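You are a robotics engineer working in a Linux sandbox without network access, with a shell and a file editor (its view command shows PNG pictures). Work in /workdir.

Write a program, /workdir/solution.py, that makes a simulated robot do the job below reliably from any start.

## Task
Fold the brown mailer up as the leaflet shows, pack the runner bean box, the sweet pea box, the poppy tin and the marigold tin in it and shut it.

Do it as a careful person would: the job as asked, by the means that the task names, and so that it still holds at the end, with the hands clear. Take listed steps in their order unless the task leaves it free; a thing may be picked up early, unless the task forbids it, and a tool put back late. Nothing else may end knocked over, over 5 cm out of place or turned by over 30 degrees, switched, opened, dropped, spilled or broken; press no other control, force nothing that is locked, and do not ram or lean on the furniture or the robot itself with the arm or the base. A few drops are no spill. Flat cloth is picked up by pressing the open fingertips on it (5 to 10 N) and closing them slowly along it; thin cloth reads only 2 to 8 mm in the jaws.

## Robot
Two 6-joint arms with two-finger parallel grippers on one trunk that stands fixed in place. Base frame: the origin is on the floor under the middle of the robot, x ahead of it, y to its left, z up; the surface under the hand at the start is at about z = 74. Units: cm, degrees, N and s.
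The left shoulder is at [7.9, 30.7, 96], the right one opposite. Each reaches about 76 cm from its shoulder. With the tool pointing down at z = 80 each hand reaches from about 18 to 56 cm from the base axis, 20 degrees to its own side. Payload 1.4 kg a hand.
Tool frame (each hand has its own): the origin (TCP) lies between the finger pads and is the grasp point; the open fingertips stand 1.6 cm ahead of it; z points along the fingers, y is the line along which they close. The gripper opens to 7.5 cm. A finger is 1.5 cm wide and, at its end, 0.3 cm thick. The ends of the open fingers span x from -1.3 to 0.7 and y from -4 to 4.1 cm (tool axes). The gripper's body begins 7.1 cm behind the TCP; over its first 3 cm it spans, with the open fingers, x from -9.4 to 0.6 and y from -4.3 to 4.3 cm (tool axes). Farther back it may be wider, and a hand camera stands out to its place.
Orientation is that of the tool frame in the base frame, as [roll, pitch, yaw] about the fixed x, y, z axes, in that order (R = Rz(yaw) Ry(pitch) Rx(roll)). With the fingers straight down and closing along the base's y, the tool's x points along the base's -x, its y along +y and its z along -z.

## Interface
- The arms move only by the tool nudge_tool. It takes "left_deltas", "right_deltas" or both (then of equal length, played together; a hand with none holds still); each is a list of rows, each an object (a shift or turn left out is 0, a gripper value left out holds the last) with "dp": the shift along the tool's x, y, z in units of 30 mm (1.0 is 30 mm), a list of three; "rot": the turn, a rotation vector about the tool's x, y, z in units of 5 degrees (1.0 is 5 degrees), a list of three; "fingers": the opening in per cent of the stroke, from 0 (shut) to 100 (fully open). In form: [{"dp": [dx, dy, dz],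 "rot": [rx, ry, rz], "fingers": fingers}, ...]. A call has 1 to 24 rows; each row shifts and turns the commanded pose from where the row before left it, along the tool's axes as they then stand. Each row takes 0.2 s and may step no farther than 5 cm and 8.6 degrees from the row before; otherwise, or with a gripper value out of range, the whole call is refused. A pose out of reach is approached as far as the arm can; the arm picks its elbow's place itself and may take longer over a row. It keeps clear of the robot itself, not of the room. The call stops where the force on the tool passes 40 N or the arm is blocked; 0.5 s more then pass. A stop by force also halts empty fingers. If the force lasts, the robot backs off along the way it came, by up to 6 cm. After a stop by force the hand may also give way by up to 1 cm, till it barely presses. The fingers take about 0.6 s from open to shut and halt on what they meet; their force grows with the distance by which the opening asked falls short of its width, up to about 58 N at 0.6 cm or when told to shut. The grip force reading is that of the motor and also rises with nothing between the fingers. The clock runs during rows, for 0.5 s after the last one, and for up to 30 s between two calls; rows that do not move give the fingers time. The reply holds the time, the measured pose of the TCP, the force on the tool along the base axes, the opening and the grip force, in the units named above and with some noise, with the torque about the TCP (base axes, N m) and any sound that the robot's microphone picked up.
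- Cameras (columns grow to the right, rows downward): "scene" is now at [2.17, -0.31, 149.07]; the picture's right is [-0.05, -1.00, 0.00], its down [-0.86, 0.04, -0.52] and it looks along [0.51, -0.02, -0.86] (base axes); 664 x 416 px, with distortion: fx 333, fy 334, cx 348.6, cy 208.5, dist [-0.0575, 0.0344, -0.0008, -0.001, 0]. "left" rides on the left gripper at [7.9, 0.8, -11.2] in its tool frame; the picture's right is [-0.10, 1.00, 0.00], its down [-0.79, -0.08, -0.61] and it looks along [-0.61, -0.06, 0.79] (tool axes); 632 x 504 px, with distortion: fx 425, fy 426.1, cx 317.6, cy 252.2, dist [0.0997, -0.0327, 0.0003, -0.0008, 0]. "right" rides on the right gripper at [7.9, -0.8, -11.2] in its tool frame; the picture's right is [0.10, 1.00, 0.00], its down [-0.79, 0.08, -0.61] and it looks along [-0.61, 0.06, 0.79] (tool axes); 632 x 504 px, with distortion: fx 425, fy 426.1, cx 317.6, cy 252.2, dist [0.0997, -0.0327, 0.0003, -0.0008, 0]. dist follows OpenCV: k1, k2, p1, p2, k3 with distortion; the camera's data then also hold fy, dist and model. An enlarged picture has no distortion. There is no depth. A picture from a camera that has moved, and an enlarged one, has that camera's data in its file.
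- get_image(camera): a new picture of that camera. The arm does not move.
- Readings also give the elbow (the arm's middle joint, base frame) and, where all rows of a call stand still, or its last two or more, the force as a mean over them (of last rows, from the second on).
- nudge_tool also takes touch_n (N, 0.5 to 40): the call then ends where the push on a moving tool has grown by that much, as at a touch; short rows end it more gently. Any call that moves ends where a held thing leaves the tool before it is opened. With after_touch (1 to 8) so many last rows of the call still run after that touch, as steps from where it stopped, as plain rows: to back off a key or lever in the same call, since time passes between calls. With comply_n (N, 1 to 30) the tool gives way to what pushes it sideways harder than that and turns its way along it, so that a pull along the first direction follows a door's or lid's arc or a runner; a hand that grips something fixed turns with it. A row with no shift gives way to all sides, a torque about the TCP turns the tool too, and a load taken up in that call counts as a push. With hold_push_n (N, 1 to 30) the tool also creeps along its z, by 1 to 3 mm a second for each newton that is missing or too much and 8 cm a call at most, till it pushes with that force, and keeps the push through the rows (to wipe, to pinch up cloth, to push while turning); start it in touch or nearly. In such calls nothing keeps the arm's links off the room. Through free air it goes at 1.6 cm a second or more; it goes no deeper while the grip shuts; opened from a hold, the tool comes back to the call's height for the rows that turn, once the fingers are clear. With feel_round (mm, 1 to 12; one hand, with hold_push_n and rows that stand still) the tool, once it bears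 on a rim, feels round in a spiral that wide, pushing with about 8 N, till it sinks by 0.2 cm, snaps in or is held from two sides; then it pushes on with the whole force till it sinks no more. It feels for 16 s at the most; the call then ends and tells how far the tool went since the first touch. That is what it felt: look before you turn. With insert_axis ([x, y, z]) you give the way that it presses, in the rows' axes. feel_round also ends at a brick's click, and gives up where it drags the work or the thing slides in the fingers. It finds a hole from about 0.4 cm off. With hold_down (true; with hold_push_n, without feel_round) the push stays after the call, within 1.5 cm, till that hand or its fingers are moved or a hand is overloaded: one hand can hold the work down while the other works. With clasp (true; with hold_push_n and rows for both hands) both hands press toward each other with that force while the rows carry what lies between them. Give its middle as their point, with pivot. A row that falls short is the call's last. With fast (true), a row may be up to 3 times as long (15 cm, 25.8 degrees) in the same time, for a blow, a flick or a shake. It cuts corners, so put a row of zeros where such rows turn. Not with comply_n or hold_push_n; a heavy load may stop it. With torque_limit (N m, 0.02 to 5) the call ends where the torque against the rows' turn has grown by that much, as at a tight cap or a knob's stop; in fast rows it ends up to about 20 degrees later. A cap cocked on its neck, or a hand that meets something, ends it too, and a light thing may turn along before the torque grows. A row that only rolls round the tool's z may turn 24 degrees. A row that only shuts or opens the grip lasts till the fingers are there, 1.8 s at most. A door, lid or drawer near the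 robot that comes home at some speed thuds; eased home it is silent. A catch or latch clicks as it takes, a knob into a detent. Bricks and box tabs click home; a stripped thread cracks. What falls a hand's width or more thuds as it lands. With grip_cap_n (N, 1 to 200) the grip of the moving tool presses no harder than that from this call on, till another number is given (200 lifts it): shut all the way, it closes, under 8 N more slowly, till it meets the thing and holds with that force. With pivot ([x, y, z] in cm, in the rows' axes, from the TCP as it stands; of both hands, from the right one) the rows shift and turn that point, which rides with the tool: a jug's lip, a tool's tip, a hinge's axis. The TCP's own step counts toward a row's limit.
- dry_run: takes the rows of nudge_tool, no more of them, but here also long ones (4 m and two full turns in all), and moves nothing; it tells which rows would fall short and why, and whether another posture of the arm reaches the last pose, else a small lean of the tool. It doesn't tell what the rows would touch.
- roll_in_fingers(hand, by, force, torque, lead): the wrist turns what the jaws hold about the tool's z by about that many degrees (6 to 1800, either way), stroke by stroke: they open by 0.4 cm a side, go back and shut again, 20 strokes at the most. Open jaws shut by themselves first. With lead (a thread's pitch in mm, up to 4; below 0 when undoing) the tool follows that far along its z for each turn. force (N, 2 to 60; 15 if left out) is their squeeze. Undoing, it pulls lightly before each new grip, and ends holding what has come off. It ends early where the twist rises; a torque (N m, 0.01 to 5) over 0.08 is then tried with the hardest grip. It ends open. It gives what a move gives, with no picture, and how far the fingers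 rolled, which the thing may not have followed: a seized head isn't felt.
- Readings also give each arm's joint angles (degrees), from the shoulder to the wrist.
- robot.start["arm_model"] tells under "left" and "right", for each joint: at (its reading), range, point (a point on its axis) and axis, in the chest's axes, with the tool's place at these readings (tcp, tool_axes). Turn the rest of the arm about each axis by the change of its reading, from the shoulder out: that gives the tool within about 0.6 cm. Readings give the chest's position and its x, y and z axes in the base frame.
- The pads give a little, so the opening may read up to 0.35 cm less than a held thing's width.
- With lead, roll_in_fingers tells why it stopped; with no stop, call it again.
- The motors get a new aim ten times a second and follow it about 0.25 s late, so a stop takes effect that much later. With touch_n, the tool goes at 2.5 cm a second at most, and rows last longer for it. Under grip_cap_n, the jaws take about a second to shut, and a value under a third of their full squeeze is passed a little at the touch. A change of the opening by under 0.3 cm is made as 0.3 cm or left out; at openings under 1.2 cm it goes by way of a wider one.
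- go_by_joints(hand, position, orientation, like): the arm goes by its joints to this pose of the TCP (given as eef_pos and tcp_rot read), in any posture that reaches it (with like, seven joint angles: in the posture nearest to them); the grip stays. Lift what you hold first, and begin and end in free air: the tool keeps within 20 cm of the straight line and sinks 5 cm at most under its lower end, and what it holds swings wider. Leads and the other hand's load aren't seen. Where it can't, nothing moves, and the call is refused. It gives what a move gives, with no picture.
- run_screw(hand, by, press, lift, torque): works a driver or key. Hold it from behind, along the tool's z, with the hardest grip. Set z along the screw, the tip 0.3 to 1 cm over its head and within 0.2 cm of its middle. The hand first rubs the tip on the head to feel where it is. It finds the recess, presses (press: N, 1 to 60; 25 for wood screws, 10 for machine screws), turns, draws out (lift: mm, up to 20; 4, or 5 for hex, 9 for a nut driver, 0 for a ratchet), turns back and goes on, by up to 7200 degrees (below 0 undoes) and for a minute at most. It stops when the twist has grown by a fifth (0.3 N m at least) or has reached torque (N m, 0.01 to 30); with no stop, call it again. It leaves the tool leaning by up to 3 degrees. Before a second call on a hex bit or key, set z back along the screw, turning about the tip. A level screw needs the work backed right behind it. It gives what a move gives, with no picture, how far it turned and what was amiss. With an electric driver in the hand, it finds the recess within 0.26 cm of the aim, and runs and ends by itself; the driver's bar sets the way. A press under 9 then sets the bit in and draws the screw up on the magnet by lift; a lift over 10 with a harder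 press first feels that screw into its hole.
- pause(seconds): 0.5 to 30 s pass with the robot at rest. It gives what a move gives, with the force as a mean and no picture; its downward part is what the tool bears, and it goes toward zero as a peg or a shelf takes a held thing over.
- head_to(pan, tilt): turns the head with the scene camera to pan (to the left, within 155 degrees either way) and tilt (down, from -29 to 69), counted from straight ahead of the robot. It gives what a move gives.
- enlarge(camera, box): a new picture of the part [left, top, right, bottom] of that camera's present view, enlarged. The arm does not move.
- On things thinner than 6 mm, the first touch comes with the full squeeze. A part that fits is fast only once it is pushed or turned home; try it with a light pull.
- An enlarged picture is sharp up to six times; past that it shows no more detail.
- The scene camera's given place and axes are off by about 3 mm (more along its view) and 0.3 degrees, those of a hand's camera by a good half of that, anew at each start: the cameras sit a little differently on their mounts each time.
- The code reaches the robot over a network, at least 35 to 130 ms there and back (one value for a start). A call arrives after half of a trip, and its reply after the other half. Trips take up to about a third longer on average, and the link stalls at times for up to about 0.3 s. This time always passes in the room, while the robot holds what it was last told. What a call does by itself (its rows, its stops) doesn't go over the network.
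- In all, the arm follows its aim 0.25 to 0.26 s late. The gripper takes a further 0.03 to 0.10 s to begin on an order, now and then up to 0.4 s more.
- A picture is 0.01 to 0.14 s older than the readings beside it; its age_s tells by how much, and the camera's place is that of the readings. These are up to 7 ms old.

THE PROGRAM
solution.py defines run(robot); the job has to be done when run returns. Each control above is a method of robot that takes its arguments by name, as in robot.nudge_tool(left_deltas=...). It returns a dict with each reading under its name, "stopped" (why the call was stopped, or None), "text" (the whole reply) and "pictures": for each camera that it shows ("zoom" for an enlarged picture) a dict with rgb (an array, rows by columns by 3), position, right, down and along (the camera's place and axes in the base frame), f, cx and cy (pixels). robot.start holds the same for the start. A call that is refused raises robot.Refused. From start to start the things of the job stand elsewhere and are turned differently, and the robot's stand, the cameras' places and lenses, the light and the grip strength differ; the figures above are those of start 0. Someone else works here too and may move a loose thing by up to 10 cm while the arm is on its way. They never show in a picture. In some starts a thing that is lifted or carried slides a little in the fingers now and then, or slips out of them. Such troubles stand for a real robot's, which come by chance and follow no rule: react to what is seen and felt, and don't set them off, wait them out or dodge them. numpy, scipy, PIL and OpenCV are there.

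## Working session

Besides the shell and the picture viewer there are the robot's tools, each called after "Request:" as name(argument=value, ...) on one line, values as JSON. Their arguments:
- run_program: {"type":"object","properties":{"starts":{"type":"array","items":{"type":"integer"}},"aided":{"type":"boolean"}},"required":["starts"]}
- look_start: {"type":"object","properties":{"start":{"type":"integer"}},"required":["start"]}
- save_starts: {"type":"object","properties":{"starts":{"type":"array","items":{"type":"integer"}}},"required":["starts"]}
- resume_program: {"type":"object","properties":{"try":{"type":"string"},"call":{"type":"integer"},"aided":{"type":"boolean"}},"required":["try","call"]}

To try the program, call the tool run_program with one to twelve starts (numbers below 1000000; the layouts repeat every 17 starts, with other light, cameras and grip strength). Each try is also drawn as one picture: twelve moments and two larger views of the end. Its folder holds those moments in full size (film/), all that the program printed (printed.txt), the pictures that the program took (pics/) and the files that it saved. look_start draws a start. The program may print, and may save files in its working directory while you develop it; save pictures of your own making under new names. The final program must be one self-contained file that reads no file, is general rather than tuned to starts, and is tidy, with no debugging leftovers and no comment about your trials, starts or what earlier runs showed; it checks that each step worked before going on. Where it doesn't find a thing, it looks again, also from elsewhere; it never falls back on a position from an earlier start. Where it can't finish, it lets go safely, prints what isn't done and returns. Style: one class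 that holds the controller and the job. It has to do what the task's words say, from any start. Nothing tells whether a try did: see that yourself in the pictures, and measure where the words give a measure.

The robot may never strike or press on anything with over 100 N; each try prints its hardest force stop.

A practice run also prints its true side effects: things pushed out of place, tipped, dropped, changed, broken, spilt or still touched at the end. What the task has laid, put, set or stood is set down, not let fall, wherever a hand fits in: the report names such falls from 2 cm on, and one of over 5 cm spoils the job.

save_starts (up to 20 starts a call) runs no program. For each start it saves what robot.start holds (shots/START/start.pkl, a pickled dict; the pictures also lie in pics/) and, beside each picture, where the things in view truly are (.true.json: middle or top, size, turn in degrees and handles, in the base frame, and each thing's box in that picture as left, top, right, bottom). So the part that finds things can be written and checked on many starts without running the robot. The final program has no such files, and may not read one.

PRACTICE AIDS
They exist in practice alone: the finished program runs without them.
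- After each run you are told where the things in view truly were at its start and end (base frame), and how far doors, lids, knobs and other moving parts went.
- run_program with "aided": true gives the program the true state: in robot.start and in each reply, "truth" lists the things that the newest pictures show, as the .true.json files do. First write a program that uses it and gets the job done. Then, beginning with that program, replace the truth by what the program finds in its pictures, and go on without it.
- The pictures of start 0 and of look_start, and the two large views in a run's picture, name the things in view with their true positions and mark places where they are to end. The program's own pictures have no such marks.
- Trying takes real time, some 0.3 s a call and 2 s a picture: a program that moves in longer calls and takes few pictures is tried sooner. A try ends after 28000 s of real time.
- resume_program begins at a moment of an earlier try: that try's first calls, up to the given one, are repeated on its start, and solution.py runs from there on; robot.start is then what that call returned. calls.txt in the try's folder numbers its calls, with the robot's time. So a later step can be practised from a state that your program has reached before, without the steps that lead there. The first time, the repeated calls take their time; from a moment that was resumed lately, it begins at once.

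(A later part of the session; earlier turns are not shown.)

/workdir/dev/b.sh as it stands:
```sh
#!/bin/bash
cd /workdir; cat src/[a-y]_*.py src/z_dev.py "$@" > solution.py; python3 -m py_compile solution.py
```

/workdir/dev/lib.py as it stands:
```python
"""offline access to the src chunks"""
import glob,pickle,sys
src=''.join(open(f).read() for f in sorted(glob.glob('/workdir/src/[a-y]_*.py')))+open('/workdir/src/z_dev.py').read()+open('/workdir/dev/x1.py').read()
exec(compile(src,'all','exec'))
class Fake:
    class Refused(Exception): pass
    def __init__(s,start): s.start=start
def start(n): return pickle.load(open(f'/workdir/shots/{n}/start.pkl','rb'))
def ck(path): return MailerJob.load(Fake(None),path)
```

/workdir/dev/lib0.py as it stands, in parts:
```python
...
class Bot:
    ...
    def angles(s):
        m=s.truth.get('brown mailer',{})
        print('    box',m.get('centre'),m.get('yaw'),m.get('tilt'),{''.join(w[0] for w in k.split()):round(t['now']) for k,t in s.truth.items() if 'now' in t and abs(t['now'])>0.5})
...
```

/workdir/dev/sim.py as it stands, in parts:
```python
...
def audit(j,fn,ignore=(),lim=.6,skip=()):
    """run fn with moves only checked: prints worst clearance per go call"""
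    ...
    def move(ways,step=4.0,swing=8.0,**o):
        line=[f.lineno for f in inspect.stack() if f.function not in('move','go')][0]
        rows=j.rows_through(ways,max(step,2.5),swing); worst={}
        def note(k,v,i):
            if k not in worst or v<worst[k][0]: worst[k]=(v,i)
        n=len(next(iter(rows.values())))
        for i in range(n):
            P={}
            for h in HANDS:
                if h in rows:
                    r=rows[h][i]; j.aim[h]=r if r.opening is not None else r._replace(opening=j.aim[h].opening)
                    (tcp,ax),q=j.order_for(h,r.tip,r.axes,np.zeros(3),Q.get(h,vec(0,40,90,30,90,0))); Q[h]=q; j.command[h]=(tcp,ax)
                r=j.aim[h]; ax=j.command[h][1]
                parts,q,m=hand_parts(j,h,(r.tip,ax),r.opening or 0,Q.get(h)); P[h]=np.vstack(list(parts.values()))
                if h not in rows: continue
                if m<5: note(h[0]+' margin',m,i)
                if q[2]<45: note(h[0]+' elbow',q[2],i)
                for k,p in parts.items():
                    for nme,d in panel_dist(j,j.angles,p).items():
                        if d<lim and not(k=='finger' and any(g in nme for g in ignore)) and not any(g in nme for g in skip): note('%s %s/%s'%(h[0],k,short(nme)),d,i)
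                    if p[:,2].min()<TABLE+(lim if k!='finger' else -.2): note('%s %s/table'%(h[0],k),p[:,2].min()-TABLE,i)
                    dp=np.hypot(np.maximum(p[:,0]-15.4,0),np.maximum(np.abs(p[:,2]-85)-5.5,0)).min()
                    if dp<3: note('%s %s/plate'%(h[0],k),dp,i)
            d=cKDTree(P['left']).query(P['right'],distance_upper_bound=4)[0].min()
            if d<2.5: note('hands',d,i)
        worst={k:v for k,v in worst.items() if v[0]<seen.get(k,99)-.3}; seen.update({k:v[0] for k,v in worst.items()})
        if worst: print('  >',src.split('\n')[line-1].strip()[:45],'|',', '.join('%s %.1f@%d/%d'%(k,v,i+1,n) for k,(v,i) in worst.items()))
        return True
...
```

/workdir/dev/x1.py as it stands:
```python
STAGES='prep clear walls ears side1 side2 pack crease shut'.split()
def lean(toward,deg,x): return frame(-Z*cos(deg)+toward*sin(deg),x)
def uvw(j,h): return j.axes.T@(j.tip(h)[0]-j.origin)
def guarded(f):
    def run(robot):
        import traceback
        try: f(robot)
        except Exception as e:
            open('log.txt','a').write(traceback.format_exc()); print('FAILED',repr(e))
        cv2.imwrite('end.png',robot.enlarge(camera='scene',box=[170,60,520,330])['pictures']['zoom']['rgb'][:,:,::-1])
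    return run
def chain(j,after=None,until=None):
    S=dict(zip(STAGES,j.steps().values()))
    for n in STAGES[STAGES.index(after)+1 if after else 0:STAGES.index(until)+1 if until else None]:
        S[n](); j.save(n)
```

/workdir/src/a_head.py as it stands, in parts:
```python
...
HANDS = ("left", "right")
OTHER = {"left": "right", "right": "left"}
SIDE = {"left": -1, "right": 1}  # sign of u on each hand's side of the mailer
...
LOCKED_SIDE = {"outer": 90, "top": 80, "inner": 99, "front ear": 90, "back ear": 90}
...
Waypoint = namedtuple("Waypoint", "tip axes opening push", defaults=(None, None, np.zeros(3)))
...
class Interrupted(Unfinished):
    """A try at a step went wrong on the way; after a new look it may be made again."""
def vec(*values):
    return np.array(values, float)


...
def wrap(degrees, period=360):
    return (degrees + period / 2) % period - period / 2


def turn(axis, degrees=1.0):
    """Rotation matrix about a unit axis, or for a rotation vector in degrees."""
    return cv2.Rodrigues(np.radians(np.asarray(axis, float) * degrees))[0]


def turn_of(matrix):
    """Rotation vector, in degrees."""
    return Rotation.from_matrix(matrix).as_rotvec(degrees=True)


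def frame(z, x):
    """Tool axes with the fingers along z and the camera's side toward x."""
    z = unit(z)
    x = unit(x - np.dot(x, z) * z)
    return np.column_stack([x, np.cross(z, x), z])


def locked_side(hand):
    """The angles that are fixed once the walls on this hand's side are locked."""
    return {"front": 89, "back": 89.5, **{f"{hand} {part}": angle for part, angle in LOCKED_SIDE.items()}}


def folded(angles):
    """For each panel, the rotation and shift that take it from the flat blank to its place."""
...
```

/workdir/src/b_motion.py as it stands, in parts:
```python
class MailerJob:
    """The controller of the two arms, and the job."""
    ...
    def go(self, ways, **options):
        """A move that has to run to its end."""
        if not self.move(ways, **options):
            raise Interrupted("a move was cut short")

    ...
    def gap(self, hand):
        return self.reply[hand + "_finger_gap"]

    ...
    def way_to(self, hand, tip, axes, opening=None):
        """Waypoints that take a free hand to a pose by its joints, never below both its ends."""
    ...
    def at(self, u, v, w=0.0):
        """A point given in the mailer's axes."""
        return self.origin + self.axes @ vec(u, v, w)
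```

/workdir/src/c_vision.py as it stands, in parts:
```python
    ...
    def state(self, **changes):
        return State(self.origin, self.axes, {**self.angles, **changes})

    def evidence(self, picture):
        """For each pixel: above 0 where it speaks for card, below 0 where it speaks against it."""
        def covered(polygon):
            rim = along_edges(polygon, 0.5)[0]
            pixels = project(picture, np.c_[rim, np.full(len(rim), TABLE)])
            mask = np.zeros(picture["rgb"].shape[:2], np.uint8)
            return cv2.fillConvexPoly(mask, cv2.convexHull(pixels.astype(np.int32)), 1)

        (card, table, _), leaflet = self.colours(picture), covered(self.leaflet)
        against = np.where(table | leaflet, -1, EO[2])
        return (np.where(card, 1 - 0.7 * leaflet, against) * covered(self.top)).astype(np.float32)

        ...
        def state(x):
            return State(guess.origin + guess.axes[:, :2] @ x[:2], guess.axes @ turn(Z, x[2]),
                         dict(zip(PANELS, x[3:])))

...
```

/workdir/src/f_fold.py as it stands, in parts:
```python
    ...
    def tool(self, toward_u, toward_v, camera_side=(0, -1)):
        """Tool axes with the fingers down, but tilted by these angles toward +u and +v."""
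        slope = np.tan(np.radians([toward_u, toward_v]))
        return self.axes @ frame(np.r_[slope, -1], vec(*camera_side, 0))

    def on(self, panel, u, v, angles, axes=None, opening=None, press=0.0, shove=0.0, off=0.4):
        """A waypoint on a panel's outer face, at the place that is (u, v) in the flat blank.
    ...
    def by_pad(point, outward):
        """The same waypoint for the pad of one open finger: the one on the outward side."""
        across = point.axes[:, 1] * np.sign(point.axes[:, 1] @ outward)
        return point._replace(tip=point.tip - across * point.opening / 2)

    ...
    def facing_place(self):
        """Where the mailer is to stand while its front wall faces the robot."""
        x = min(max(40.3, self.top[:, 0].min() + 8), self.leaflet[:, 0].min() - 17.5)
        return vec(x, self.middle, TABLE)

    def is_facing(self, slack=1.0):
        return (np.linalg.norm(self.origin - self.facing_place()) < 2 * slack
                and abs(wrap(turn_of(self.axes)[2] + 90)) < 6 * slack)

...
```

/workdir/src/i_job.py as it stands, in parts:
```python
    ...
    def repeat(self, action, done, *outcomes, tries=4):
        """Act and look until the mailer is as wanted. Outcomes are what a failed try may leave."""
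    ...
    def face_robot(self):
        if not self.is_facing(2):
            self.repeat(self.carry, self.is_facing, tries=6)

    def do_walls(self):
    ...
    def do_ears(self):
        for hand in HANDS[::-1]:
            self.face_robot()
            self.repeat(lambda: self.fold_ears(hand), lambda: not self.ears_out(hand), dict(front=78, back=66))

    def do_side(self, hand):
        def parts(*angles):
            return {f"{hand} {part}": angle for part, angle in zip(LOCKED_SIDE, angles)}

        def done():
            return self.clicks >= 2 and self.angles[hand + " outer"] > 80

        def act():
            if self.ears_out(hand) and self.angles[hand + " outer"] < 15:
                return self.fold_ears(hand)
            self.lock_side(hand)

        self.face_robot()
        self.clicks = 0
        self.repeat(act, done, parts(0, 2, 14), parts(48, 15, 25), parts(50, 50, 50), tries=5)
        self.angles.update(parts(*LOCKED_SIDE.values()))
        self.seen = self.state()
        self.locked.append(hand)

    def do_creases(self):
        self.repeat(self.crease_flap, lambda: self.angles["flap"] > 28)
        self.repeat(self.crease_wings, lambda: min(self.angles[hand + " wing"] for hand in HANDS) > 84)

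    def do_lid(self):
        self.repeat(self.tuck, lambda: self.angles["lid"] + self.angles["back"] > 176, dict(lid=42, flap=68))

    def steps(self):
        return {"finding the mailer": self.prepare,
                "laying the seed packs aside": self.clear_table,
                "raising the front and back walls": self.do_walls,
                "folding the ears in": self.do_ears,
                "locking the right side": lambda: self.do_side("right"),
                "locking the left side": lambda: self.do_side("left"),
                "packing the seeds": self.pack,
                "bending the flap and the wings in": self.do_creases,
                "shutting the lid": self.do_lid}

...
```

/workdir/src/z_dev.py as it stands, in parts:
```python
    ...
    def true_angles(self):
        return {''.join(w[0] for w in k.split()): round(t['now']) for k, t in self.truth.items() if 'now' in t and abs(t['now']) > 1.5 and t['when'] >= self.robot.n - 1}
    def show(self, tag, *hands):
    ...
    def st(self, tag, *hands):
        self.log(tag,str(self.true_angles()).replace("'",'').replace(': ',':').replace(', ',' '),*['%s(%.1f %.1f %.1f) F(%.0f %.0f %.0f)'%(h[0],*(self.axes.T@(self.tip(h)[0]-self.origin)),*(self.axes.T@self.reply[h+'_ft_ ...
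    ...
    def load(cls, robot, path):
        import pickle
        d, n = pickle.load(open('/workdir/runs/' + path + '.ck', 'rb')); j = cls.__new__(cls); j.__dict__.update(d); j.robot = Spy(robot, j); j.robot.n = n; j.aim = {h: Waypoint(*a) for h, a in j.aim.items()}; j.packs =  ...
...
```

```bash
cd /workdir; sed -i 's/-1, EO\[2\])/-1, -0.3)/' src/c_vision.py; cat > src/h_lid.py <<'EOF'

    # ----- Shutting -----

    def square_up(self):
        """Clasp the locked mailer by its ends and slide it back to face the robot."""
        def ends(out, push=0.0):
            return {hand: Waypoint(self.at(side * (10.8 + out), 0, 3), self.tool(-52 * side, 20, (side, 0)), 7.5,
                                   -push * side * self.axes[:, 0]) for hand, side in SIDE.items()}

        self.go({hand: self.way_to(hand, *point[:3]) for hand, point in ends(3.5).items()})
        self.go({hand: [ends(0)[hand], ends(0, 6)[hand]] for hand in HANDS}, step=1)
        self.axes = self.axes @ turn(Z, np.clip(wrap(-90 - turn_of(self.axes)[2]), -25, 25))
        self.origin = self.facing_place()
        self.go({hand: [ends(0, 6)[hand], ends(0)[hand], ends(3.5)[hand]] for hand in HANDS}, step=1, swing=3)

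    def hold_wall(self, hand):
        """Grip a locked side wall from above, and press the mailer on the table by it."""
        wall, axes = self.at(SIDE[hand] * 9.7, -2.8, 3.2), self.tool(0, 33)
        self.go({hand: self.way_to(hand, wall + 5 * Z, axes, 3.5) + [(wall, axes)]})
        self.go({hand: [(wall, axes, 0)] * 4 + [(wall, axes, 0, -9 * Z)]})
        self.st("wall held %.2f" % self.gap(hand), hand)
        if not 0.6 < self.gap(hand) < 1.3:
            raise Interrupted("the side wall is not between the fingers")

    def leave_wall(self, hand):
        wall, axes = self.aim[hand][:2]
        self.go({hand: [(wall, axes, 0)] * 2 + [(wall, axes, 3.5)] * 3 + [(wall + 5 * Z, axes)]})

    def astride(self, hand, panel, u, v, angles, lean, opening, back=0.0):
        """A waypoint with a finger on each face of the lid, its flap or a wing, from its outer corner."""
        rotation, _ = folded({**self.angles, **angles})[panel]
        axes = self.axes @ rotation @ turn(Z, -SIDE[hand] * lean) @ frame(-Y, SIDE[hand] * X)
        point = self.on(panel, SIDE[hand] * u, v, angles, axes, opening, off=0)
        return point._replace(tip=point.tip - back * axes[:, 2])

    def grip_card(self, hand, pose):
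        """Come up to the flap or a wing with open fingers and grip it."""
        self.go({hand: self.way_to(hand, *pose(5, 5)[:3]) + [pose(5)]})
        self.go({hand: [(None, None, 0)]})
        self.st("gripped %.2f" % self.gap(hand), hand)
        if not 0.1 < self.gap(hand) < 0.5:
            raise Interrupted("the card is not between the fingers")

    def crease_flap(self):
        """One hand holds a side wall while the other bends the tuck flap in."""
        def flap(lid, angle, opening=0, back=0.0):
            return self.astride("right", "flap", 4, 24.3, {"lid": lid, "flap": angle}, 45, opening, back)

        self.face_robot()
        lid, angle = self.angles["lid"], self.angles["flap"]
        self.hold_wall("left")
        self.grip_card("right", lambda *how: flap(lid, angle, *how))
        self.angles["flap"] = 42
        self.go({"right": [flap(-a / 8, a) for a in range(15, 91, 15) if a > angle]}, swing=6)
        self.st("twisted", *HANDS)
        self.robot.pause(seconds=14)
        self.go({"right": [flap(-4, 75), flap(0, 55), flap(0, 52, 3), flap(0, 52, 3, 8)]}, swing=6)
        self.leave_wall("left")

    def crease_wing(self, hand):
        """The other hand holds a side wall while this one bends its wing in and pinches it flat on the lid."""
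        name = hand + " wing"

        def wing(angle, opening=0, back=0.0):
            return self.astride(hand, name, 11.7, 17.5, {name: angle}, 60, opening, back)

        def lid(u, opening, behind, push=0.0):
            point = self.astride(hand, "lid", u, 17, {}, 63, opening)
            ahead = self.axes @ folded(self.angles)["lid"][0][:, 2]
            return point._replace(tip=point.tip + (opening / 2 - behind) * ahead,
                                  push=-push * SIDE[hand] * self.axes[:, 0])

        self.face_robot()
        first = self.angles[name]
        self.hold_wall(OTHER[hand])
        if first < 55:
            self.grip_card(hand, lambda *how: wing(first, *how))
            self.angles[name] = 62
            self.go({hand: [wing(angle) for angle in range(15, 121, 15) if angle > first]}, swing=7.6)
            self.st("twisted", *HANDS)
            self.robot.pause(seconds=8)
            self.go({hand: [wing(angle) for angle in (105, 90, 75, 62)]}, swing=7.6)
            self.go({hand: [wing(62, 3), wing(62, 3, 5), lid(14.5, 4.4, 1.4)]})
        else:
            self.go({hand: self.way_to(hand, *lid(14.5, 4.4, 1.4)[:3])})
        self.st("wing free", hand)
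        self.angles[name] = 96
        self.go({hand: [lid(*stage) for stage in ((11, 4.4, 1.4, 1), (8.4, 4.4, 1.4, 4), (7.5, 3.7, 0.8, 4),
                                                  (5.8, 2.8, 0.6, 2), (5.6, 1.1, 0.35), (5.6, 1.1, 0.35))]}, step=0.8)
        self.st("wing pinched %.2f" % self.gap(hand), *HANDS)
        self.robot.pause(seconds=14)
        self.go({hand: [lid(u, 3.4, 0.8) for u in (5.6, 9, 13)]}, step=1.5)
        self.leave_wall(OTHER[hand])

    def tuck(self):
        """One hand stands behind the back wall; the other swings the lid down by its flap.

        While the front finger bends the flap in past the rim, the rear one keeps the lid from rising.
        """
        def flap(lid, angle, opening=6.0, press=0.0, off=0.25):
            point = self.on("flap", 0.5, 25.8, {"lid": lid, "flap": angle}, self.tool(18, 27, (-1, 0)),
                            opening, press, off=off)
            return self.by_pad(point, -self.axes[:, 1])

        def top(lid, press, opening=7):
            point = self.on("lid", 0.5, 19.3, {"lid": lid}, self.tool(18, 8, (-1, 0)), opening, press, off=0.3)
            return self.by_pad(point, self.axes[:, 1])

        def stop(push=0.0, u=1.5, v=6.7):
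            return Waypoint(self.at(u, v, 3.5), self.tool(-58, -7), 0, -push * self.axes[:, 1])

        self.face_robot()
        start, bent = self.angles["lid"], self.angles["flap"]
        self.go({"right": self.way_to("right", stop(u=16, v=7).tip + 5 * Z, stop().axes, 0)
                 + [stop(u=11, v=7.9), stop(v=7.9), stop()],
                 "left": self.way_to("left", *flap(start, bent, off=4)[:3]) + [flap(start, bent, off=1)]})
        self.st("ready", *HANDS)
        self.angles.update(lid=91, flap=88)
        for lid, angle, opening, press, push in ((10, 62, 6, 2, 0), (30, 72, 6, 2.5, 0), (44, 80, 5.8, 3.5, 0),
                                                 (50, 90, 4.3, 5, 2), (55, 114, 4.1, 8, 4), (69, 112, 4.1, 7, 4)):
            if lid > start - 8:
                self.go({"left": [flap(lid, angle, opening, press)], "right": [stop(push)]}, step=1.2)
                self.st("lid %d %d" % (lid, angle), *HANDS)
        self.go({"left": [top(72, 4, 4.2), top(74, 4)], "right": [stop(2), stop()]}, step=1)
        self.st("taken", *HANDS)
        self.go({"left": [top(90, force) for force in (4, 8, 14, 18)]}, step=1)
        self.st("pressed", "left")
        self.robot.pause(seconds=6)
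        self.go({"left": [top(90, 0), top(50, 0)], "right": [stop(v=7.9), stop(u=11, v=7.9)]}, step=1.5)
EOF
python3 - <<'EOF'
p='/workdir/src/i_job.py'; s=open(p).read()
s=s.replace('''        if not self.is_facing(2):
            self.repeat(self.carry, self.is_facing, tries=6)
''','''        if len(self.locked) == 2:
            self.repeat(self.square_up, lambda: self.is_facing(1.3))
        elif not self.is_facing(2):
            self.repeat(self.carry, self.is_facing, tries=6)
''')
s=s.replace('''        self.angles.update(parts(*LOCKED_SIDE.values()))
''','''        self.angles.update(locked_side(hand))
''')
s=s.replace('''        self.repeat(self.crease_wings, lambda: min(self.angles[hand + " wing"] for hand in HANDS) > 84)
''','''        for hand in HANDS[::-1]:
            self.repeat(lambda: self.crease_wing(hand), lambda: self.angles[hand + " wing"] > 84, {hand + " wing": 62})
''')
s=s.replace("dict(lid=42, flap=68))","dict(lid=24, flap=58), dict(lid=44, flap=50))")
open(p,'w').write(s)
p='/workdir/src/z_dev.py'; s=open(p).read()
s=s.replace("""for k, t in self.truth.items() if 'now' in t and abs(t['now']) > 1.5 and t['when'] >= self.robot.n - 1}""",
"""for k, t in self.truth.items() if 'now' in t and abs(t['now']) > 1.5 and t['when'] >= self.robot.n - 1 and not (k.split()[0] in self.locked and 'wing' not in k) and not (self.locked and k in ('front wall', 'back wall'))}""")
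open(p,'w').write(s)
EOF
cat > /tmp/a1.py <<'EOF'
exec(open('/workdir/dev/sim.py').read())
for pose in ((40.3,-2,-90),(42.8,0,-82.5),(42.8,-4,-97.5)):
  print(pose)
  for name,ang,fn in (('flap',{},lambda j:j.crease_flap()),('rw',{'flap':42},lambda j:j.crease_wing('right')),('lw',{'flap':42,'right wing':97},lambda j:j.crease_wing('left')),
     ('sq',{'flap':58,'lid':25,'right wing':97,'left wing':97},lambda j:j.square_up())):
    j=ck('074_start24/pack'); j.origin=vec(*pose[:2],74); j.axes=turn(Z,pose[2]); j.angles.update(locked_side('left')); j.angles.update(ang); j.face_robot=lambda:None
    j.gap=lambda h: .86 if 'wall' in sys._getframe(1).f_code.co_name else .2
    print(' ',name); audit(j,lambda:fn(j),ignore=('outer','inner','top','ear'),lim=.8,skip=('flap',) if name=='flap' else {'rw':('right wing',),'lw':('left wing',)}.get(name,()))
EOF
python3 /tmp/a1.py
```

```text
(40.3, -2, -90)
  flap
  > self.go({hand: self.way_to(hand, wall + 5 * Z | l finger/front 0.1@22/22
  > self.go({"right": [flap(-a / 8, a) for a in r | r finger/lid -1.1@17/17, r margin 1.9@17/17
  rw
  > self.go({hand: self.way_to(hand, wall + 5 * Z | l body/flap 0.6@16/20, l finger/front 0.1@20/20
  > self.go({hand: [wing(angle) for angle in rang | r finger/flap 0.0@16/16, hands 0.6@15/16
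  > self.go({hand: [lid(*stage) for stage in ((11 | r finger/lid -2.0@6/8, r finger/flap -3.1@8/8
  lw
  > self.go({hand: self.way_to(hand, wall + 5 * Z | r finger/front -0.2@20/20
  > self.go({hand: [wing(angle) for angle in rang | l finger/flap -1.4@16/16, hands 0.3@16/16, l body/flap 0.4@16/16
  > self.go({hand: [lid(*stage) for stage in ((11 | l finger/lid -2.3@8/8, l finger/flap -2.9@6/8
  sq
(42.8, 0, -82.5)
  flap
  > self.go({hand: self.way_to(hand, wall + 5 * Z | l finger/front 0.1@21/21
  > self.go({"right": [flap(-a / 8, a) for a in r | r finger/lid -1.1@17/17
  rw
  > self.go({hand: self.way_to(hand, wall + 5 * Z | l finger/front 0.1@19/19
  > self.go({hand: [wing(angle) for angle in rang | r finger/flap -0.0@16/16, hands 0.4@15/16
  > self.go({hand: [lid(*stage) for stage in ((11 | r finger/lid -2.2@6/8, r finger/flap -3.1@6/8
  lw
  > self.go({hand: self.way_to(hand, wall + 5 * Z | r finger/front -0.2@20/20
  > self.go({hand: [wing(angle) for angle in rang | l finger/flap -1.4@16/16, hands 0.4@16/16, l body/flap 0.4@16/16
  > self.go({hand: [lid(*stage) for stage in ((11 | l finger/lid -2.3@8/8, l finger/flap -2.9@6/8
  sq
  > self.go({hand: [ends(0, 6)[hand], ends(0)[han | r finger/floor 0.6@1/7, r finger/back -0.4@1/7, r finger/lid -0.4@1/7, r finger/flap 0.6@1/7, r finger/rw -0.9@1/7, r body/lid -0.0@1/7, r body/flap 0.2@1/7, r body/rw 0.2@1/7, r finger/front 0.3@2/7
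(42.8, -4, -97.5)
  flap
  > self.go({hand: self.way_to(hand, wall + 5 * Z | l finger/front 0.2@19/19
  > self.go({"right": [flap(-a / 8, a) for a in r | r finger/lid -1.1@17/17, r margin 2.1@17/17
  rw
  > self.go({hand: self.way_to(hand, wall + 5 * Z | l finger/front 0.2@19/19
  > self.go({hand: [wing(angle) for angle in rang | r finger/flap 0.0@16/16, hands 0.5@16/16
  > self.go({hand: [lid(*stage) for stage in ((11 | r finger/lid -2.0@6/8, r finger/flap -3.1@6/8
  lw
  > self.go({hand: self.way_to(hand, wall + 5 * Z | r finger/front -0.2@19/19
  > self.go({hand: [wing(angle) for angle in rang | l finger/flap -1.9@16/16, hands 0.2@16/16, l body/flap 0.4@16/16
  > self.go({hand: [lid(*stage) for stage in ((11 | l finger/lid -2.3@7/8, l finger/flap -2.9@6/8
  sq
  > self.go({hand: [ends(0, 6)[hand], ends(0)[han | l finger/back 0.2@1/7, r finger/front 0.5@1/7
```

```bash
cd /workdir; python3 - <<'EOF'
p='/workdir/src/h_lid.py'; s=open(p).read()
a=s.index("    def grip_card("); b=s.index("    def tuck(")
s=s[:a]+'''    def grip_card(self, poses):
        """Come up to the flap or the wings with open fingers and grip them."""
        self.go({hand: self.way_to(hand, point.tip - 5 * point.axes[:, 2], point.axes, 5) + [point]
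                 for hand, point in poses.items()})
        self.go({hand: [(None, None, 0)] for hand in poses})
        self.st("gripped %.2f %.2f" % (self.gap("left"), self.gap("right")), *HANDS)
        if not all(0.1 < self.gap(hand) < 0.5 for hand in poses):
            raise Interrupted("the card is not between the fingers")

    def twist_wings(self):
        """Grip both wings and bend one after the other in, as far as the fingers have room."""
        def wing(hand, angle, opening=0, back=0.0):
            return self.astride(hand, f"{hand} wing", 11.7, 17.5, {f"{hand} wing": angle}, 60, opening, back)

        self.face_robot()
        first = {hand: self.angles[hand + " wing"] for hand in HANDS}
        self.grip_card({hand: wing(hand, first[hand], 5) for hand in HANDS})
        for hand in HANDS:
            self.angles[hand + " wing"] = 63
            self.go({hand: [wing(hand, angle) for angle in range(15, 121, 15) if angle > first[hand]]}, swing=7.6)
            self.st("twisted", *HANDS)
            self.robot.pause(seconds=10)
            self.go({hand: [wing(hand, angle) for angle in (105, 90, 75, 60)]}, swing=7.6)
        self.go({hand: [wing(hand, 60, 3), wing(hand, 60, 3, 6)] for hand in HANDS})

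    def pinch_wing(self, hand):
        """While the other hand holds a side wall, pinch a wing flat on the lid so that it stays square."""
        def lid(u, opening, behind, push=0.0):
            point = self.astride(hand, "lid", u, 17, {}, 63, opening)
            ahead = self.axes @ folded(self.angles)["lid"][0][:, 2]
            return point._replace(tip=point.tip + (opening / 2 - behind) * ahead,
                                  push=-push * SIDE[hand] * self.axes[:, 0])

        self.face_robot()
        self.hold_wall(OTHER[hand])
        self.go({hand: self.way_to(hand, *lid(14.5, 4.4, 1.4)[:3])})
        self.angles[hand + " wing"] = 96
        self.go({hand: [lid(*stage) for stage in ((11, 4.4, 1.4, 1), (8.4, 4.4, 1.4, 4), (7.5, 3.7, 0.8, 4),
                                                  (5.8, 2.8, 0.6, 2), (5.6, 1.1, 0.35), (5.6, 1.1, 0.35))]}, step=0.8)
        self.st("wing pinched %.2f" % self.gap(hand), *HANDS)
        self.robot.pause(seconds=14)
        self.go({hand: [lid(u, 3.4, 0.8) for u in (5.6, 9, 13)]}, step=1.5)
        self.leave_wall(OTHER[hand])

    def twist_flap(self):
        """One hand holds a side wall while the other bends the tuck flap in."""
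        def flap(lid, angle, opening=0, back=0.0):
            return self.astride("right", "flap", 4, 24.3, {"lid": lid, "flap": angle}, 45, opening, back)

        self.face_robot()
        lid, angle = self.angles["lid"], self.angles["flap"]
        self.hold_wall("left")
        self.grip_card({"right": flap(lid, angle, 5)})
        self.angles["flap"] = 42
        self.go({"right": [flap(-a / 8, a) for a in range(15, 91, 15) if a > angle]}, swing=6)
        self.st("twisted", *HANDS)
        self.robot.pause(seconds=14)
        self.go({"right": [flap(-4, 75), flap(0, 55), flap(0, 52, 3), flap(0, 52, 3, 8)]}, swing=6)
        self.leave_wall("left")

'''+s[b:]
s=s.replace("self.at(SIDE[hand] * 9.7, -2.8, 3.2), self.tool(0, 33)","self.at(SIDE[hand] * 9.7, -2.1, 3.4), self.tool(0, 31)")
open(p,'w').write(s)
p='/workdir/src/i_job.py'; s=open(p).read()
a=s.index("    def do_creases("); b=s.index("    def do_lid(")
s=s[:a]+'''    def do_creases(self):
        self.repeat(self.twist_wings, lambda: min(self.angles[hand + " wing"] for hand in HANDS) > 50)
        for hand in HANDS:
            self.repeat(lambda: self.pinch_wing(hand), lambda: self.angles[hand + " wing"] > 85)
        self.repeat(self.twist_flap, lambda: self.angles["flap"] > 28)

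'''+s[b:]
s=s.replace("bending the flap and the wings in","bending the wings and the flap in")
open(p,'w').write(s)
EOF
cat > /tmp/a1.py <<'EOF'
exec(open('/workdir/dev/sim.py').read())
W={'right wing':99,'left wing':99}
for pose in ((40.3,-2,-90),(42.8,0,-82.5),(38,-4,-97.5)):
  print(pose)
  for name,ang,fn,skip in (('tw',{},lambda j:j.twist_wings(),('wing',)),('lw',{'right wing':63,'left wing':63},lambda j:j.pinch_wing('left'),('left wing',)),('rw',{'left wing':99,'right wing':63},lambda j:j.pinch_wing('right'),('right wing',)),
     ('flap',W,lambda j:j.twist_flap(),('flap',))):
    j=ck('074_start24/pack'); j.origin=vec(*pose[:2],74); j.axes=turn(Z,pose[2]); j.angles.update(locked_side('left')); j.angles.update(ang); j.face_robot=lambda:None
    j.gap=lambda h: .86 if 'wall' in sys._getframe(1).f_code.co_name else .2
    print(' ',name); audit(j,lambda:fn(j),ignore=('outer','inner','top','ear','lid'),lim=1.2,skip=skip)
EOF
sed -i 's/distance_upper_bound=4)/distance_upper_bound=7)/; s/if d<2.5: note(.hands/if d<6: note("hands",d,i) #/' dev/sim.py; python3 /tmp/a1.py | cut -c1-200
```

```text
(40.3, -2, -90)
  tw
  > self.go({hand: [wing(hand, angle) for angle i | hands 2.6@16/16
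  lw
  > self.go({hand: self.way_to(hand, wall + 5 * Z | r finger/front 0.6@22/22, r finger/rw 0.6@21/22
  > self.go({hand: [lid(*stage) for stage in ((11 | l finger/flap -2.4@8/8
  rw
  > self.go({hand: self.way_to(hand, wall + 5 * Z | l finger/lw 0.4@17/19, l finger/front 1.0@19/19, l body/lw 0.1@19/19
  > self.go({hand: [lid(*stage) for stage in ((11 | r finger/flap -2.7@6/8
  flap
  > self.go({hand: self.way_to(hand, wall + 5 * Z | l finger/lw 0.4@17/19, l finger/front 1.0@19/19, l body/lw 0.1@19/19
  > self.go({hand: self.way_to(hand, point.tip -  | hands 5.9@26/26
  > self.go({"right": [flap(-a / 8, a) for a in r | hands 3.8@11/17, r finger/rw 0.3@17/17, r margin 1.9@17/17
(42.8, 0, -82.5)
  tw
  > self.go({hand: [wing(hand, angle) for angle i | hands 3.2@16/16
  lw
  > self.go({hand: self.way_to(hand, wall + 5 * Z | r finger/front 0.6@19/19, r finger/rw 0.5@18/19
  > self.go({hand: [lid(*stage) for stage in ((11 | l finger/flap -2.5@8/8
  rw
  > self.go({hand: self.way_to(hand, wall + 5 * Z | l finger/lw 0.5@16/18, l finger/front 1.0@18/18, l body/lw 0.2@18/18
  > self.go({hand: [lid(*stage) for stage in ((11 | r finger/flap -2.7@6/8
  flap
  > self.go({hand: self.way_to(hand, wall + 5 * Z | l finger/lw 0.5@16/18, l finger/front 1.0@18/18, l body/lw 0.2@18/18
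  > self.go({hand: self.way_to(hand, point.tip -  | hands 5.8@26/26
  > self.go({"right": [flap(-a / 8, a) for a in r | hands 3.1@12/17, r finger/rw 0.2@17/17
(38, -4, -97.5)
  tw
  > self.go({hand: [wing(hand, angle) for angle i | hands 3.0@16/16
  > self.go({hand: [wing(hand, 60, 3), wing(hand, | r cam/plate 1.6@3/3
  lw
  > self.go({hand: self.way_to(hand, wall + 5 * Z | r finger/rw 0.3@15/20, r cam/plate 1.6@17/20, r finger/front 0.6@20/20
  > self.go({hand: [lid(*stage) for stage in ((11 | l finger/flap -2.4@7/8
  rw
  > self.go({hand: self.way_to(hand, wall + 5 * Z | l finger/lw 0.4@19/20, l finger/front 1.0@20/20, l body/lw 0.1@20/20
  > self.go({hand: [lid(*stage) for stage in ((11 | r finger/flap -2.5@6/8
  flap
  > self.go({hand: self.way_to(hand, wall + 5 * Z | l finger/lw 0.4@19/20, l finger/front 1.0@20/20, l body/lw 0.1@20/20
  > self.go({hand: self.way_to(hand, point.tip -  | hands 5.9@14/14
  > self.go({"right": [flap(-a / 8, a) for a in r | hands 4.5@7/17, r finger/rw 0.6@17/17, r margin 3.0@16/17
  > self.go({"right": [flap(-4, 75), flap(0, 55), | r margin 1.5@1/8
```

```bash
cd /workdir; python3 - <<'EOF'
p='/workdir/src/h_lid.py'; s=open(p).read()
a=s.index("    def hold_wall("); b=s.index("    def tuck(")
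s=s[:a]+'''    def astride(self, hand, panel, u, v, angles, lean, opening, back=0.0):
        """A waypoint with a finger on each face of a panel, the hand leaning out to its own side."""
        rotation, _ = folded({**self.angles, **angles})[panel]
        inward = Y if panel == "front" else -Y
        axes = self.axes @ rotation @ turn(Z, SIDE[hand] * lean * inward[1]) @ frame(inward, SIDE[hand] * X)
        point = self.on(panel, SIDE[hand] * u, v, angles, axes, opening, off=0)
        return point._replace(tip=point.tip - back * axes[:, 2])

    def grip_card(self, hand, point, approach):
        """Come up to a panel from the given side and grip it."""
        self.go({hand: self.way_to(hand, point.tip + approach, point.axes, point.opening) + [point]})
        self.go({hand: [(None, None, 0)]})
        self.st("gripped %.2f" % self.gap(hand), hand)
        if not 0.1 < self.gap(hand) < 0.5:
            raise Interrupted("the card is not between the fingers")

    def hold_front(self, hand):
        """Grip the front wall above the packs, and press the mailer on the table by it."""
        self.grip_card(hand, self.astride(hand, "front", 5, -9.9, {}, 52, 3), 5 * Z)
        self.go({hand: [self.aim[hand]._replace(push=-9 * Z)]})

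    def leave_front(self, hand):
        tip, axes = self.aim[hand][:2]
        self.go({hand: [(tip, axes, 0)] * 2 + [(tip, axes, 2.5)] * 3 + [(tip + 5 * Z, axes)]})

    def crease_wing(self, hand):
        """Bend a wing in as far as the fingers have room, then pinch it flat on the lid so that it stays square."""
        name = hand + " wing"

        def wing(angle, opening=0, back=0.0):
            return self.astride(hand, name, 11.7, 17.5, {name: angle}, 60, opening, back)

        def lid(u, opening, behind, push=0.0):
            point = self.astride(hand, "lid", u, 17, {}, 63, opening)
            ahead = self.axes @ folded(self.angles)["lid"][0][:, 2]
            return point._replace(tip=point.tip + (opening / 2 - behind) * ahead,
                                  push=-push * SIDE[hand] * self.axes[:, 0])

        self.face_robot()
        first = self.angles[name]
        self.hold_front(OTHER[hand])
        if first < 55:
            self.grip_card(hand, wing(first, 5), -5 * wing(first).axes[:, 2])
            self.angles[name] = 62
            self.go({hand: [wing(angle) for angle in range(10, 116, 15) if angle > first]}, swing=7.6)
            self.st("twisted", *HANDS)
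            self.robot.pause(seconds=12)
            self.go({hand: [wing(angle) for angle in (105, 90, 75, 61)]}, swing=7.6)
            self.go({hand: [wing(61, 3), wing(61, 3, 5), lid(14.5, 4.4, 1.5)]})
        else:
            self.go({hand: self.way_to(hand, *lid(14.5, 4.4, 1.5)[:3])})
        self.st("wing free", hand)
        self.angles[name] = 96
        self.go({hand: [lid(*stage) for stage in ((11, 4.4, 1.5, 1), (8.4, 4.4, 1.5, 4), (7.5, 3.7, 0.8, 4),
                                                  (5.8, 2.8, 0.6, 2), (5.6, 1.1, 0.35), (5.6, 1.1, 0.35))]}, step=0.8)
        self.st("wing pinched %.2f" % self.gap(hand), *HANDS)
        self.robot.pause(seconds=14)
        self.go({hand: [lid(u, 3.4, 0.8) for u in (5.6, 9, 13)]}, step=1.5)
        self.leave_front(OTHER[hand])

    def crease_flap(self):
        """Bend the tuck flap in, but only so far that it will spring out against the front wall."""
        def flap(lid, angle, opening=0, back=0.0):
            return self.astride("right", "flap", 4, 24.3, {"lid": lid, "flap": angle}, 45, opening, back)

        self.face_robot()
        angle = self.angles["flap"]
        first = flap(self.angles["lid"], angle, 5)
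        self.hold_front("left")
        self.grip_card("right", first, -5 * first.axes[:, 2])
        self.angles["flap"] = 42
        self.go({"right": [flap(-a / 8, a) for a in range(15, 91, 15) if a > angle]}, swing=6)
        self.st("twisted", *HANDS)
        self.robot.pause(seconds=14)
        self.go({"right": [flap(-4, 75), flap(0, 55), flap(0, 52, 3), flap(0, 52, 3, 8)]}, swing=6)
        self.leave_front("left")

'''+s[b:]
open(p,'w').write(s)
p='/workdir/src/i_job.py'; s=open(p).read()
a=s.index("    def do_creases("); b=s.index("    def do_lid(")
s=s[:a]+'''    def do_creases(self):
        for hand in HANDS:
            self.repeat(lambda: self.crease_wing(hand), lambda: self.angles[hand + " wing"] > 85, {hand + " wing": 62})
        self.repeat(self.crease_flap, lambda: self.angles["flap"] > 28)

'''+s[b:]
open(p,'w').write(s)
EOF
cat > /tmp/a1.py <<'EOF'
exec(open('/workdir/dev/sim.py').read())
W={'right wing':99,'left wing':99}
for pose in ((40.3,-2,-90),(42.8,0,-82.5),(38,-4,-97.5)):
  print(pose)
  for name,ang,fn,skip in (('lw',{},lambda j:j.crease_wing('left'),('left wing',)),('rw',{'left wing':99},lambda j:j.crease_wing('right'),('right wing',)),
     ('flap',W,lambda j:j.crease_flap(),('flap',))):
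    j=ck('074_start24/pack'); j.origin=vec(*pose[:2],74); j.axes=turn(Z,pose[2]); j.angles.update(locked_side('left')); j.angles.update(ang); j.face_robot=lambda:None
    j.gap=lambda h: .2
    print(' ',name); audit(j,lambda:fn(j),ignore=('front','lid'),lim=1.2,skip=skip)
EOF
python3 /tmp/a1.py | cut -c1-200
```

```text
(40.3, -2, -90)
  lw
  > self.go({hand: self.way_to(hand, point.tip +  | r finger/ro 1.0@16/16, r finger/rt 0.5@16/16, r finger/ri 0.5@16/16
  > self.go({hand: [wing(angle) for angle in rang | hands 4.6@15/15
  > self.go({hand: [lid(*stage) for stage in ((11 | l finger/flap -2.4@8/8
  rw
  > self.go({hand: self.way_to(hand, point.tip +  | l finger/lo 0.9@16/16, l finger/lt 0.4@16/16, l finger/li 0.4@16/16
  > self.go({hand: [wing(angle) for angle in rang | hands 4.8@15/15
  > self.go({hand: [lid(*stage) for stage in ((11 | r finger/flap -2.7@6/8
  flap
  > self.go({hand: self.way_to(hand, point.tip +  | l finger/lo 0.9@16/16, l finger/lt 0.4@16/16, l finger/li 0.4@16/16
  > self.go({"right": [flap(-a / 8, a) for a in r | r finger/rw 0.3@17/17, r margin 1.9@17/17
(42.8, 0, -82.5)
  lw
  > self.go({hand: self.way_to(hand, point.tip +  | r finger/ro 1.1@23/23, r finger/rt 0.6@23/23, r finger/ri 0.6@23/23
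  > self.go({hand: [wing(angle) for angle in rang | hands 4.6@15/15
  > self.go({hand: [lid(*stage) for stage in ((11 | l finger/flap -2.5@8/8
  rw
  > self.go({hand: self.way_to(hand, point.tip +  | l finger/lw 1.1@16/20, l finger/lo 1.0@20/20, l finger/lt 0.5@20/20, l finger/li 0.5@20/20
  > self.go({hand: [wing(angle) for angle in rang | hands 4.6@15/15
  > self.go({hand: [lid(*stage) for stage in ((11 | r finger/flap -2.7@6/8
  flap
  > self.go({hand: self.way_to(hand, point.tip +  | l finger/lw 1.1@16/20, l finger/lo 1.0@20/20, l finger/lt 0.5@20/20, l finger/li 0.5@20/20
  > self.go({"right": [flap(-a / 8, a) for a in r | r finger/rw 0.2@17/17
(38, -4, -97.5)
  lw
  > self.go({hand: self.way_to(hand, point.tip +  | r finger/ro 0.9@17/17, r finger/rt 0.4@17/17, r finger/ri 0.4@17/17
  > self.go({hand: [wing(angle) for angle in rang | hands 4.7@15/15
  > self.go({hand: [lid(*stage) for stage in ((11 | l finger/flap -2.4@7/8
  rw
  > self.go({hand: self.way_to(hand, point.tip +  | l finger/lo 0.9@19/19, l finger/lt 0.4@19/19, l finger/li 0.4@19/19
  > self.go({hand: [wing(angle) for angle in rang | hands 5.0@15/15
  > self.go({hand: [wing(61, 3), wing(61, 3, 5),  | r cam/plate 2.3@3/11
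  > self.go({hand: [lid(*stage) for stage in ((11 | r finger/flap -2.5@6/8
  flap
  > self.go({hand: self.way_to(hand, point.tip +  | l finger/lo 0.9@19/19, l finger/lt 0.4@19/19, l finger/li 0.4@19/19
  > self.go({"right": [flap(-a / 8, a) for a in r | r finger/rw 0.6@17/17, r margin 3.0@16/17
  > self.go({"right": [flap(-4, 75), flap(0, 55), | r margin 1.5@1/8
```

```bash
cd /workdir; sed -i 's/"front", 5, -9.9, {}, 52, 3)/"front", 4.7, -9.7, {}, 55, 3)/' src/h_lid.py; cat > dev/e36.py <<'EOF'
@guarded
def run(robot):
    j=MailerJob.load(robot,'074_start24/pack'); j.angles.update(locked_side('left')); j.seen=j.state()
    chain(j,after='pack')
EOF
dev/b.sh dev/e36.py
```

```text
(no output)
```

Request:
resume_program(try="074_start24", call=346, aided=true)

```text
start 24: the program crashed; ended at 733 s after 0 calls; force stops 1, the hardest at 41 N; side effects: none; picture: runs/075_start24/film.png
truly, at the start (base frame, cm): brown mailer middle [46.2, -4.8, 74.1], turned -161.0 degrees; runner bean box middle [40.8, 14.5, 75.0], turned 20.0 degrees; brown mailer inside top [46.3, -5.2, 74.3], turned -161.0 degrees; sweet pea box middle [44.5, 27.7, 74.9], turned 178.0 degrees; poppy tin middle [39.0, -46.4, 74.8], turned 137.0 degrees; marigold tin middle [35.0, -33.7, 74.8], turned -121.0 degrees; brown mailer right inner wall middle [27.8, -11.1, 74.1], turned to 0.0 degrees (shut 90.0, open 0.0); brown mailer right wall top middle [30.8, -10.1, 74.1], turned to 0.0 degrees (shut 90.0, open 0.0); brown mailer right back ear middle [37.3, -16.7, 74.1], turned to 0.0 degrees (shut 90.0, open 0.0); brown mailer right outer wall middle [33.9, -9.0, 74.1], turned to -0.0 degrees (shut 90.0, open 0.0); brown mailer right lid wing middle [41.2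, -24.5, 74.1], turned to 0.0 degrees (shut 90.0, open 0.0); brown mailer right front ear middle [31.9, -0.8, 74.1], turned to -0.0 degrees (shut 90.0, open 0.0); brown mailer back wall middle [48.9, -12.9, 74.1], turned to -0.0 degrees (shut 90.0, open 0.0); brown mailer lid middle [51.6, -20.9, 74.1], turned to -0.0 degrees (shut 90.0, open 0.0); brown mailer front wall middle [43.4, 3.2, 74.1], turned to 0.0 degrees (shut 90.0, open 0.0); brown mailer tuck flap middle [54.2, -28.5, 74.1], turned to -0.0 degrees (shut 90.0, open 0.0)
truly, at the end (base frame, cm): brown mailer middle [40.1, -3.7, 74.1], turned -89.0 degrees; runner bean box middle [40.2, -0.2, 75.3], turned 1.0 degrees; brown mailer inside top [40.5, -3.7, 74.3], turned -89.0 degrees; sweet pea box middle [40.5, -6.7, 75.2], turned 179.0 degrees; poppy tin middle [40.1, -0.8, 77.1], turned -178.0 degrees; marigold tin middle [40.1, -7.2, 76.9], turned -178.0 degrees; brown mailer right lid wing middle [46.2, -14.7, 85.5], turned to 0.6 degrees (shut 90.0, open 0.0); brown mailer right wall top middle [40.3, -13.5, 80.0], turned to 88.1 degrees (shut 90.0, open 0.0); brown mailer right front ear middle [37.1, -13.6, 76.9], turned to 89.5 degrees (shut 90.0, open 0.0); drain plate middle [39.0, 76.5, 74.9], turned -90.0 degrees; brown mailer right outer wall middle [40.3, -13.8, 77.1], turned to 89.5 degrees (shut 90.0, open 0.0); brown mailer right inner wall middle [40.3, -13.1, 77.1], turned to 91.2 degrees (shut 90.0, open 0.0)
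truly, parts that move: brown mailer right inner wall turns from 90 (shut) to 0 (open) degrees: 0 at the start, 0 to 111.8 on the way, 91.2 at the end; brown mailer right wall top turns from 90 (shut) to 0 (open) degrees: 0 at the start, 0 to 93.7 on the way, 88.1 at the end; brown mailer right back ear turns from 90 (shut) to 0 (open) degrees: 0 at the start, -14.7 to 155.7 on the way, 89.5 at the end; brown mailer right outer wall turns from 90 (shut) to 0 (open) degrees: -0 at the start, -0 to 90.7 on the way, 89.5 at the end; brown mailer right lid wing turns from 90 (shut) to 0 (open) degrees: 0 at the start, 0 to 0.7 on the way, 0.6 at the end; brown mailer right front ear turns from 90 (shut) to 0 (open) degrees: -0 at the start, -14.3 to 160.7 on the way, 89.5 at the end; brown mailer back wall turns from 90 (shut) to 0 (open) degrees: -0 at the start, -0 to 143.1 on the way, 89.3 at the end; brown mailer lid turns from 90 (shut) to 0 (open) degrees: -0 at the start, -0.9 to 1.9 on the way, -0.9 at the end
Traceback (most recent call last):
  File "solution.py", line 1912, in <module>
    @guarded
     ^^^^^^^
NameError: name 'guarded' is not defined
```

```bash
cd /workdir; cat > dev/b.sh <<'EOF'
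#!/bin/bash
cd /workdir; cat src/[a-y]_*.py src/z_dev.py dev/x1.py "$@" > solution.py; python3 -m py_compile solution.py && python3 -c "exec(open('solution.py').read())"
EOF
dev/b.sh dev/e36.py
```

```text
(no output)
```

Request:
resume_program(try="074_start24", call=346, aided=true)

```text
start 24: the program ran to its end; ended at 943 s after 60 calls; force stops 0; side effects: none; picture: runs/076_start24/film.png
truly, at the start (base frame, cm): brown mailer middle [46.2, -4.8, 74.1], turned -161.0 degrees; runner bean box middle [40.8, 14.5, 75.0], turned 20.0 degrees; brown mailer inside top [46.3, -5.2, 74.3], turned -161.0 degrees; sweet pea box middle [44.5, 27.7, 74.9], turned 178.0 degrees; poppy tin middle [39.0, -46.4, 74.8], turned 137.0 degrees; marigold tin middle [35.0, -33.7, 74.8], turned -121.0 degrees; brown mailer right inner wall middle [27.8, -11.1, 74.1], turned to 0.0 degrees (shut 90.0, open 0.0); brown mailer right wall top middle [30.8, -10.1, 74.1], turned to 0.0 degrees (shut 90.0, open 0.0); brown mailer right back ear middle [37.3, -16.7, 74.1], turned to 0.0 degrees (shut 90.0, open 0.0); brown mailer right outer wall middle [33.9, -9.0, 74.1], turned to -0.0 degrees (shut 90.0, open 0.0); brown mailer right lid wing middle [41.2, -24.5, 74.1], turned to 0.0 degrees (shut 90.0, open 0.0); brown mailer right front ear middle [31.9, -0.8, 74.1], turned to -0.0 degrees (shut 90.0, open 0.0); brown mailer back wall middle [48.9, -12.9, 74.1], turned to -0.0 degrees (shut 90.0, open 0.0); brown mailer lid middle [51.6, -20.9, 74.1], turned to -0.0 degrees (shut 90.0, open 0.0); brown mailer front wall middle [43.4, 3.2, 74.1], turned to 0.0 degrees (shut 90.0, open 0.0); brown mailer tuck flap middle [54.2, -28.5, 74.1],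 turned to -0.0 degrees (shut 90.0, open 0.0)
truly, at the end (base frame, cm): brown mailer right wall top middle [40.4, -13.4, 80.0], turned to 87.9 degrees (shut 90.0, open 0.0); drain plate middle [39.0, 76.5, 74.9], turned -90.0 degrees; brown mailer right outer wall middle [40.4, -13.8, 77.1], turned to 89.5 degrees (shut 90.0, open 0.0); brown mailer right inner wall middle [40.4, -13.1, 77.1], turned to 91.4 degrees (shut 90.0, open 0.0)
truly, parts that move: brown mailer right inner wall turns from 90 (shut) to 0 (open) degrees: 0 at the start, 0 to 91.4 on the way, 91.4 at the end; brown mailer right wall top turns from 90 (shut) to 0 (open) degrees: 0 at the start, 0 to 88.1 on the way, 87.9 at the end; brown mailer right back ear turns from 90 (shut) to 0 (open) degrees: 0 at the start, 0 to 0 on the way, 0 at the end; brown mailer right outer wall turns from 90 (shut) to 0 (open) degrees: -0 at the start, -0 to 89.5 on the way, 89.5 at the end; brown mailer right lid wing turns from 90 (shut) to 0 (open) degrees: 0 at the start, 0 to 166.6 on the way, 99.7 at the end; brown mailer right front ear turns from 90 (shut) to 0 (open) degrees: -0 at the start, -0 to 89.5 on the way, 89.5 at the end; brown mailer back wall turns from 90 (shut) to 0 (open) degrees: -0 at the start, -0 to 91.3 on the way, 90.9 at the end; brown mailer lid turns from 90 (shut) to 0 (open) degrees: -0 at the start, -6.1 to 91.5 on the way, 91.5 at the end
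```

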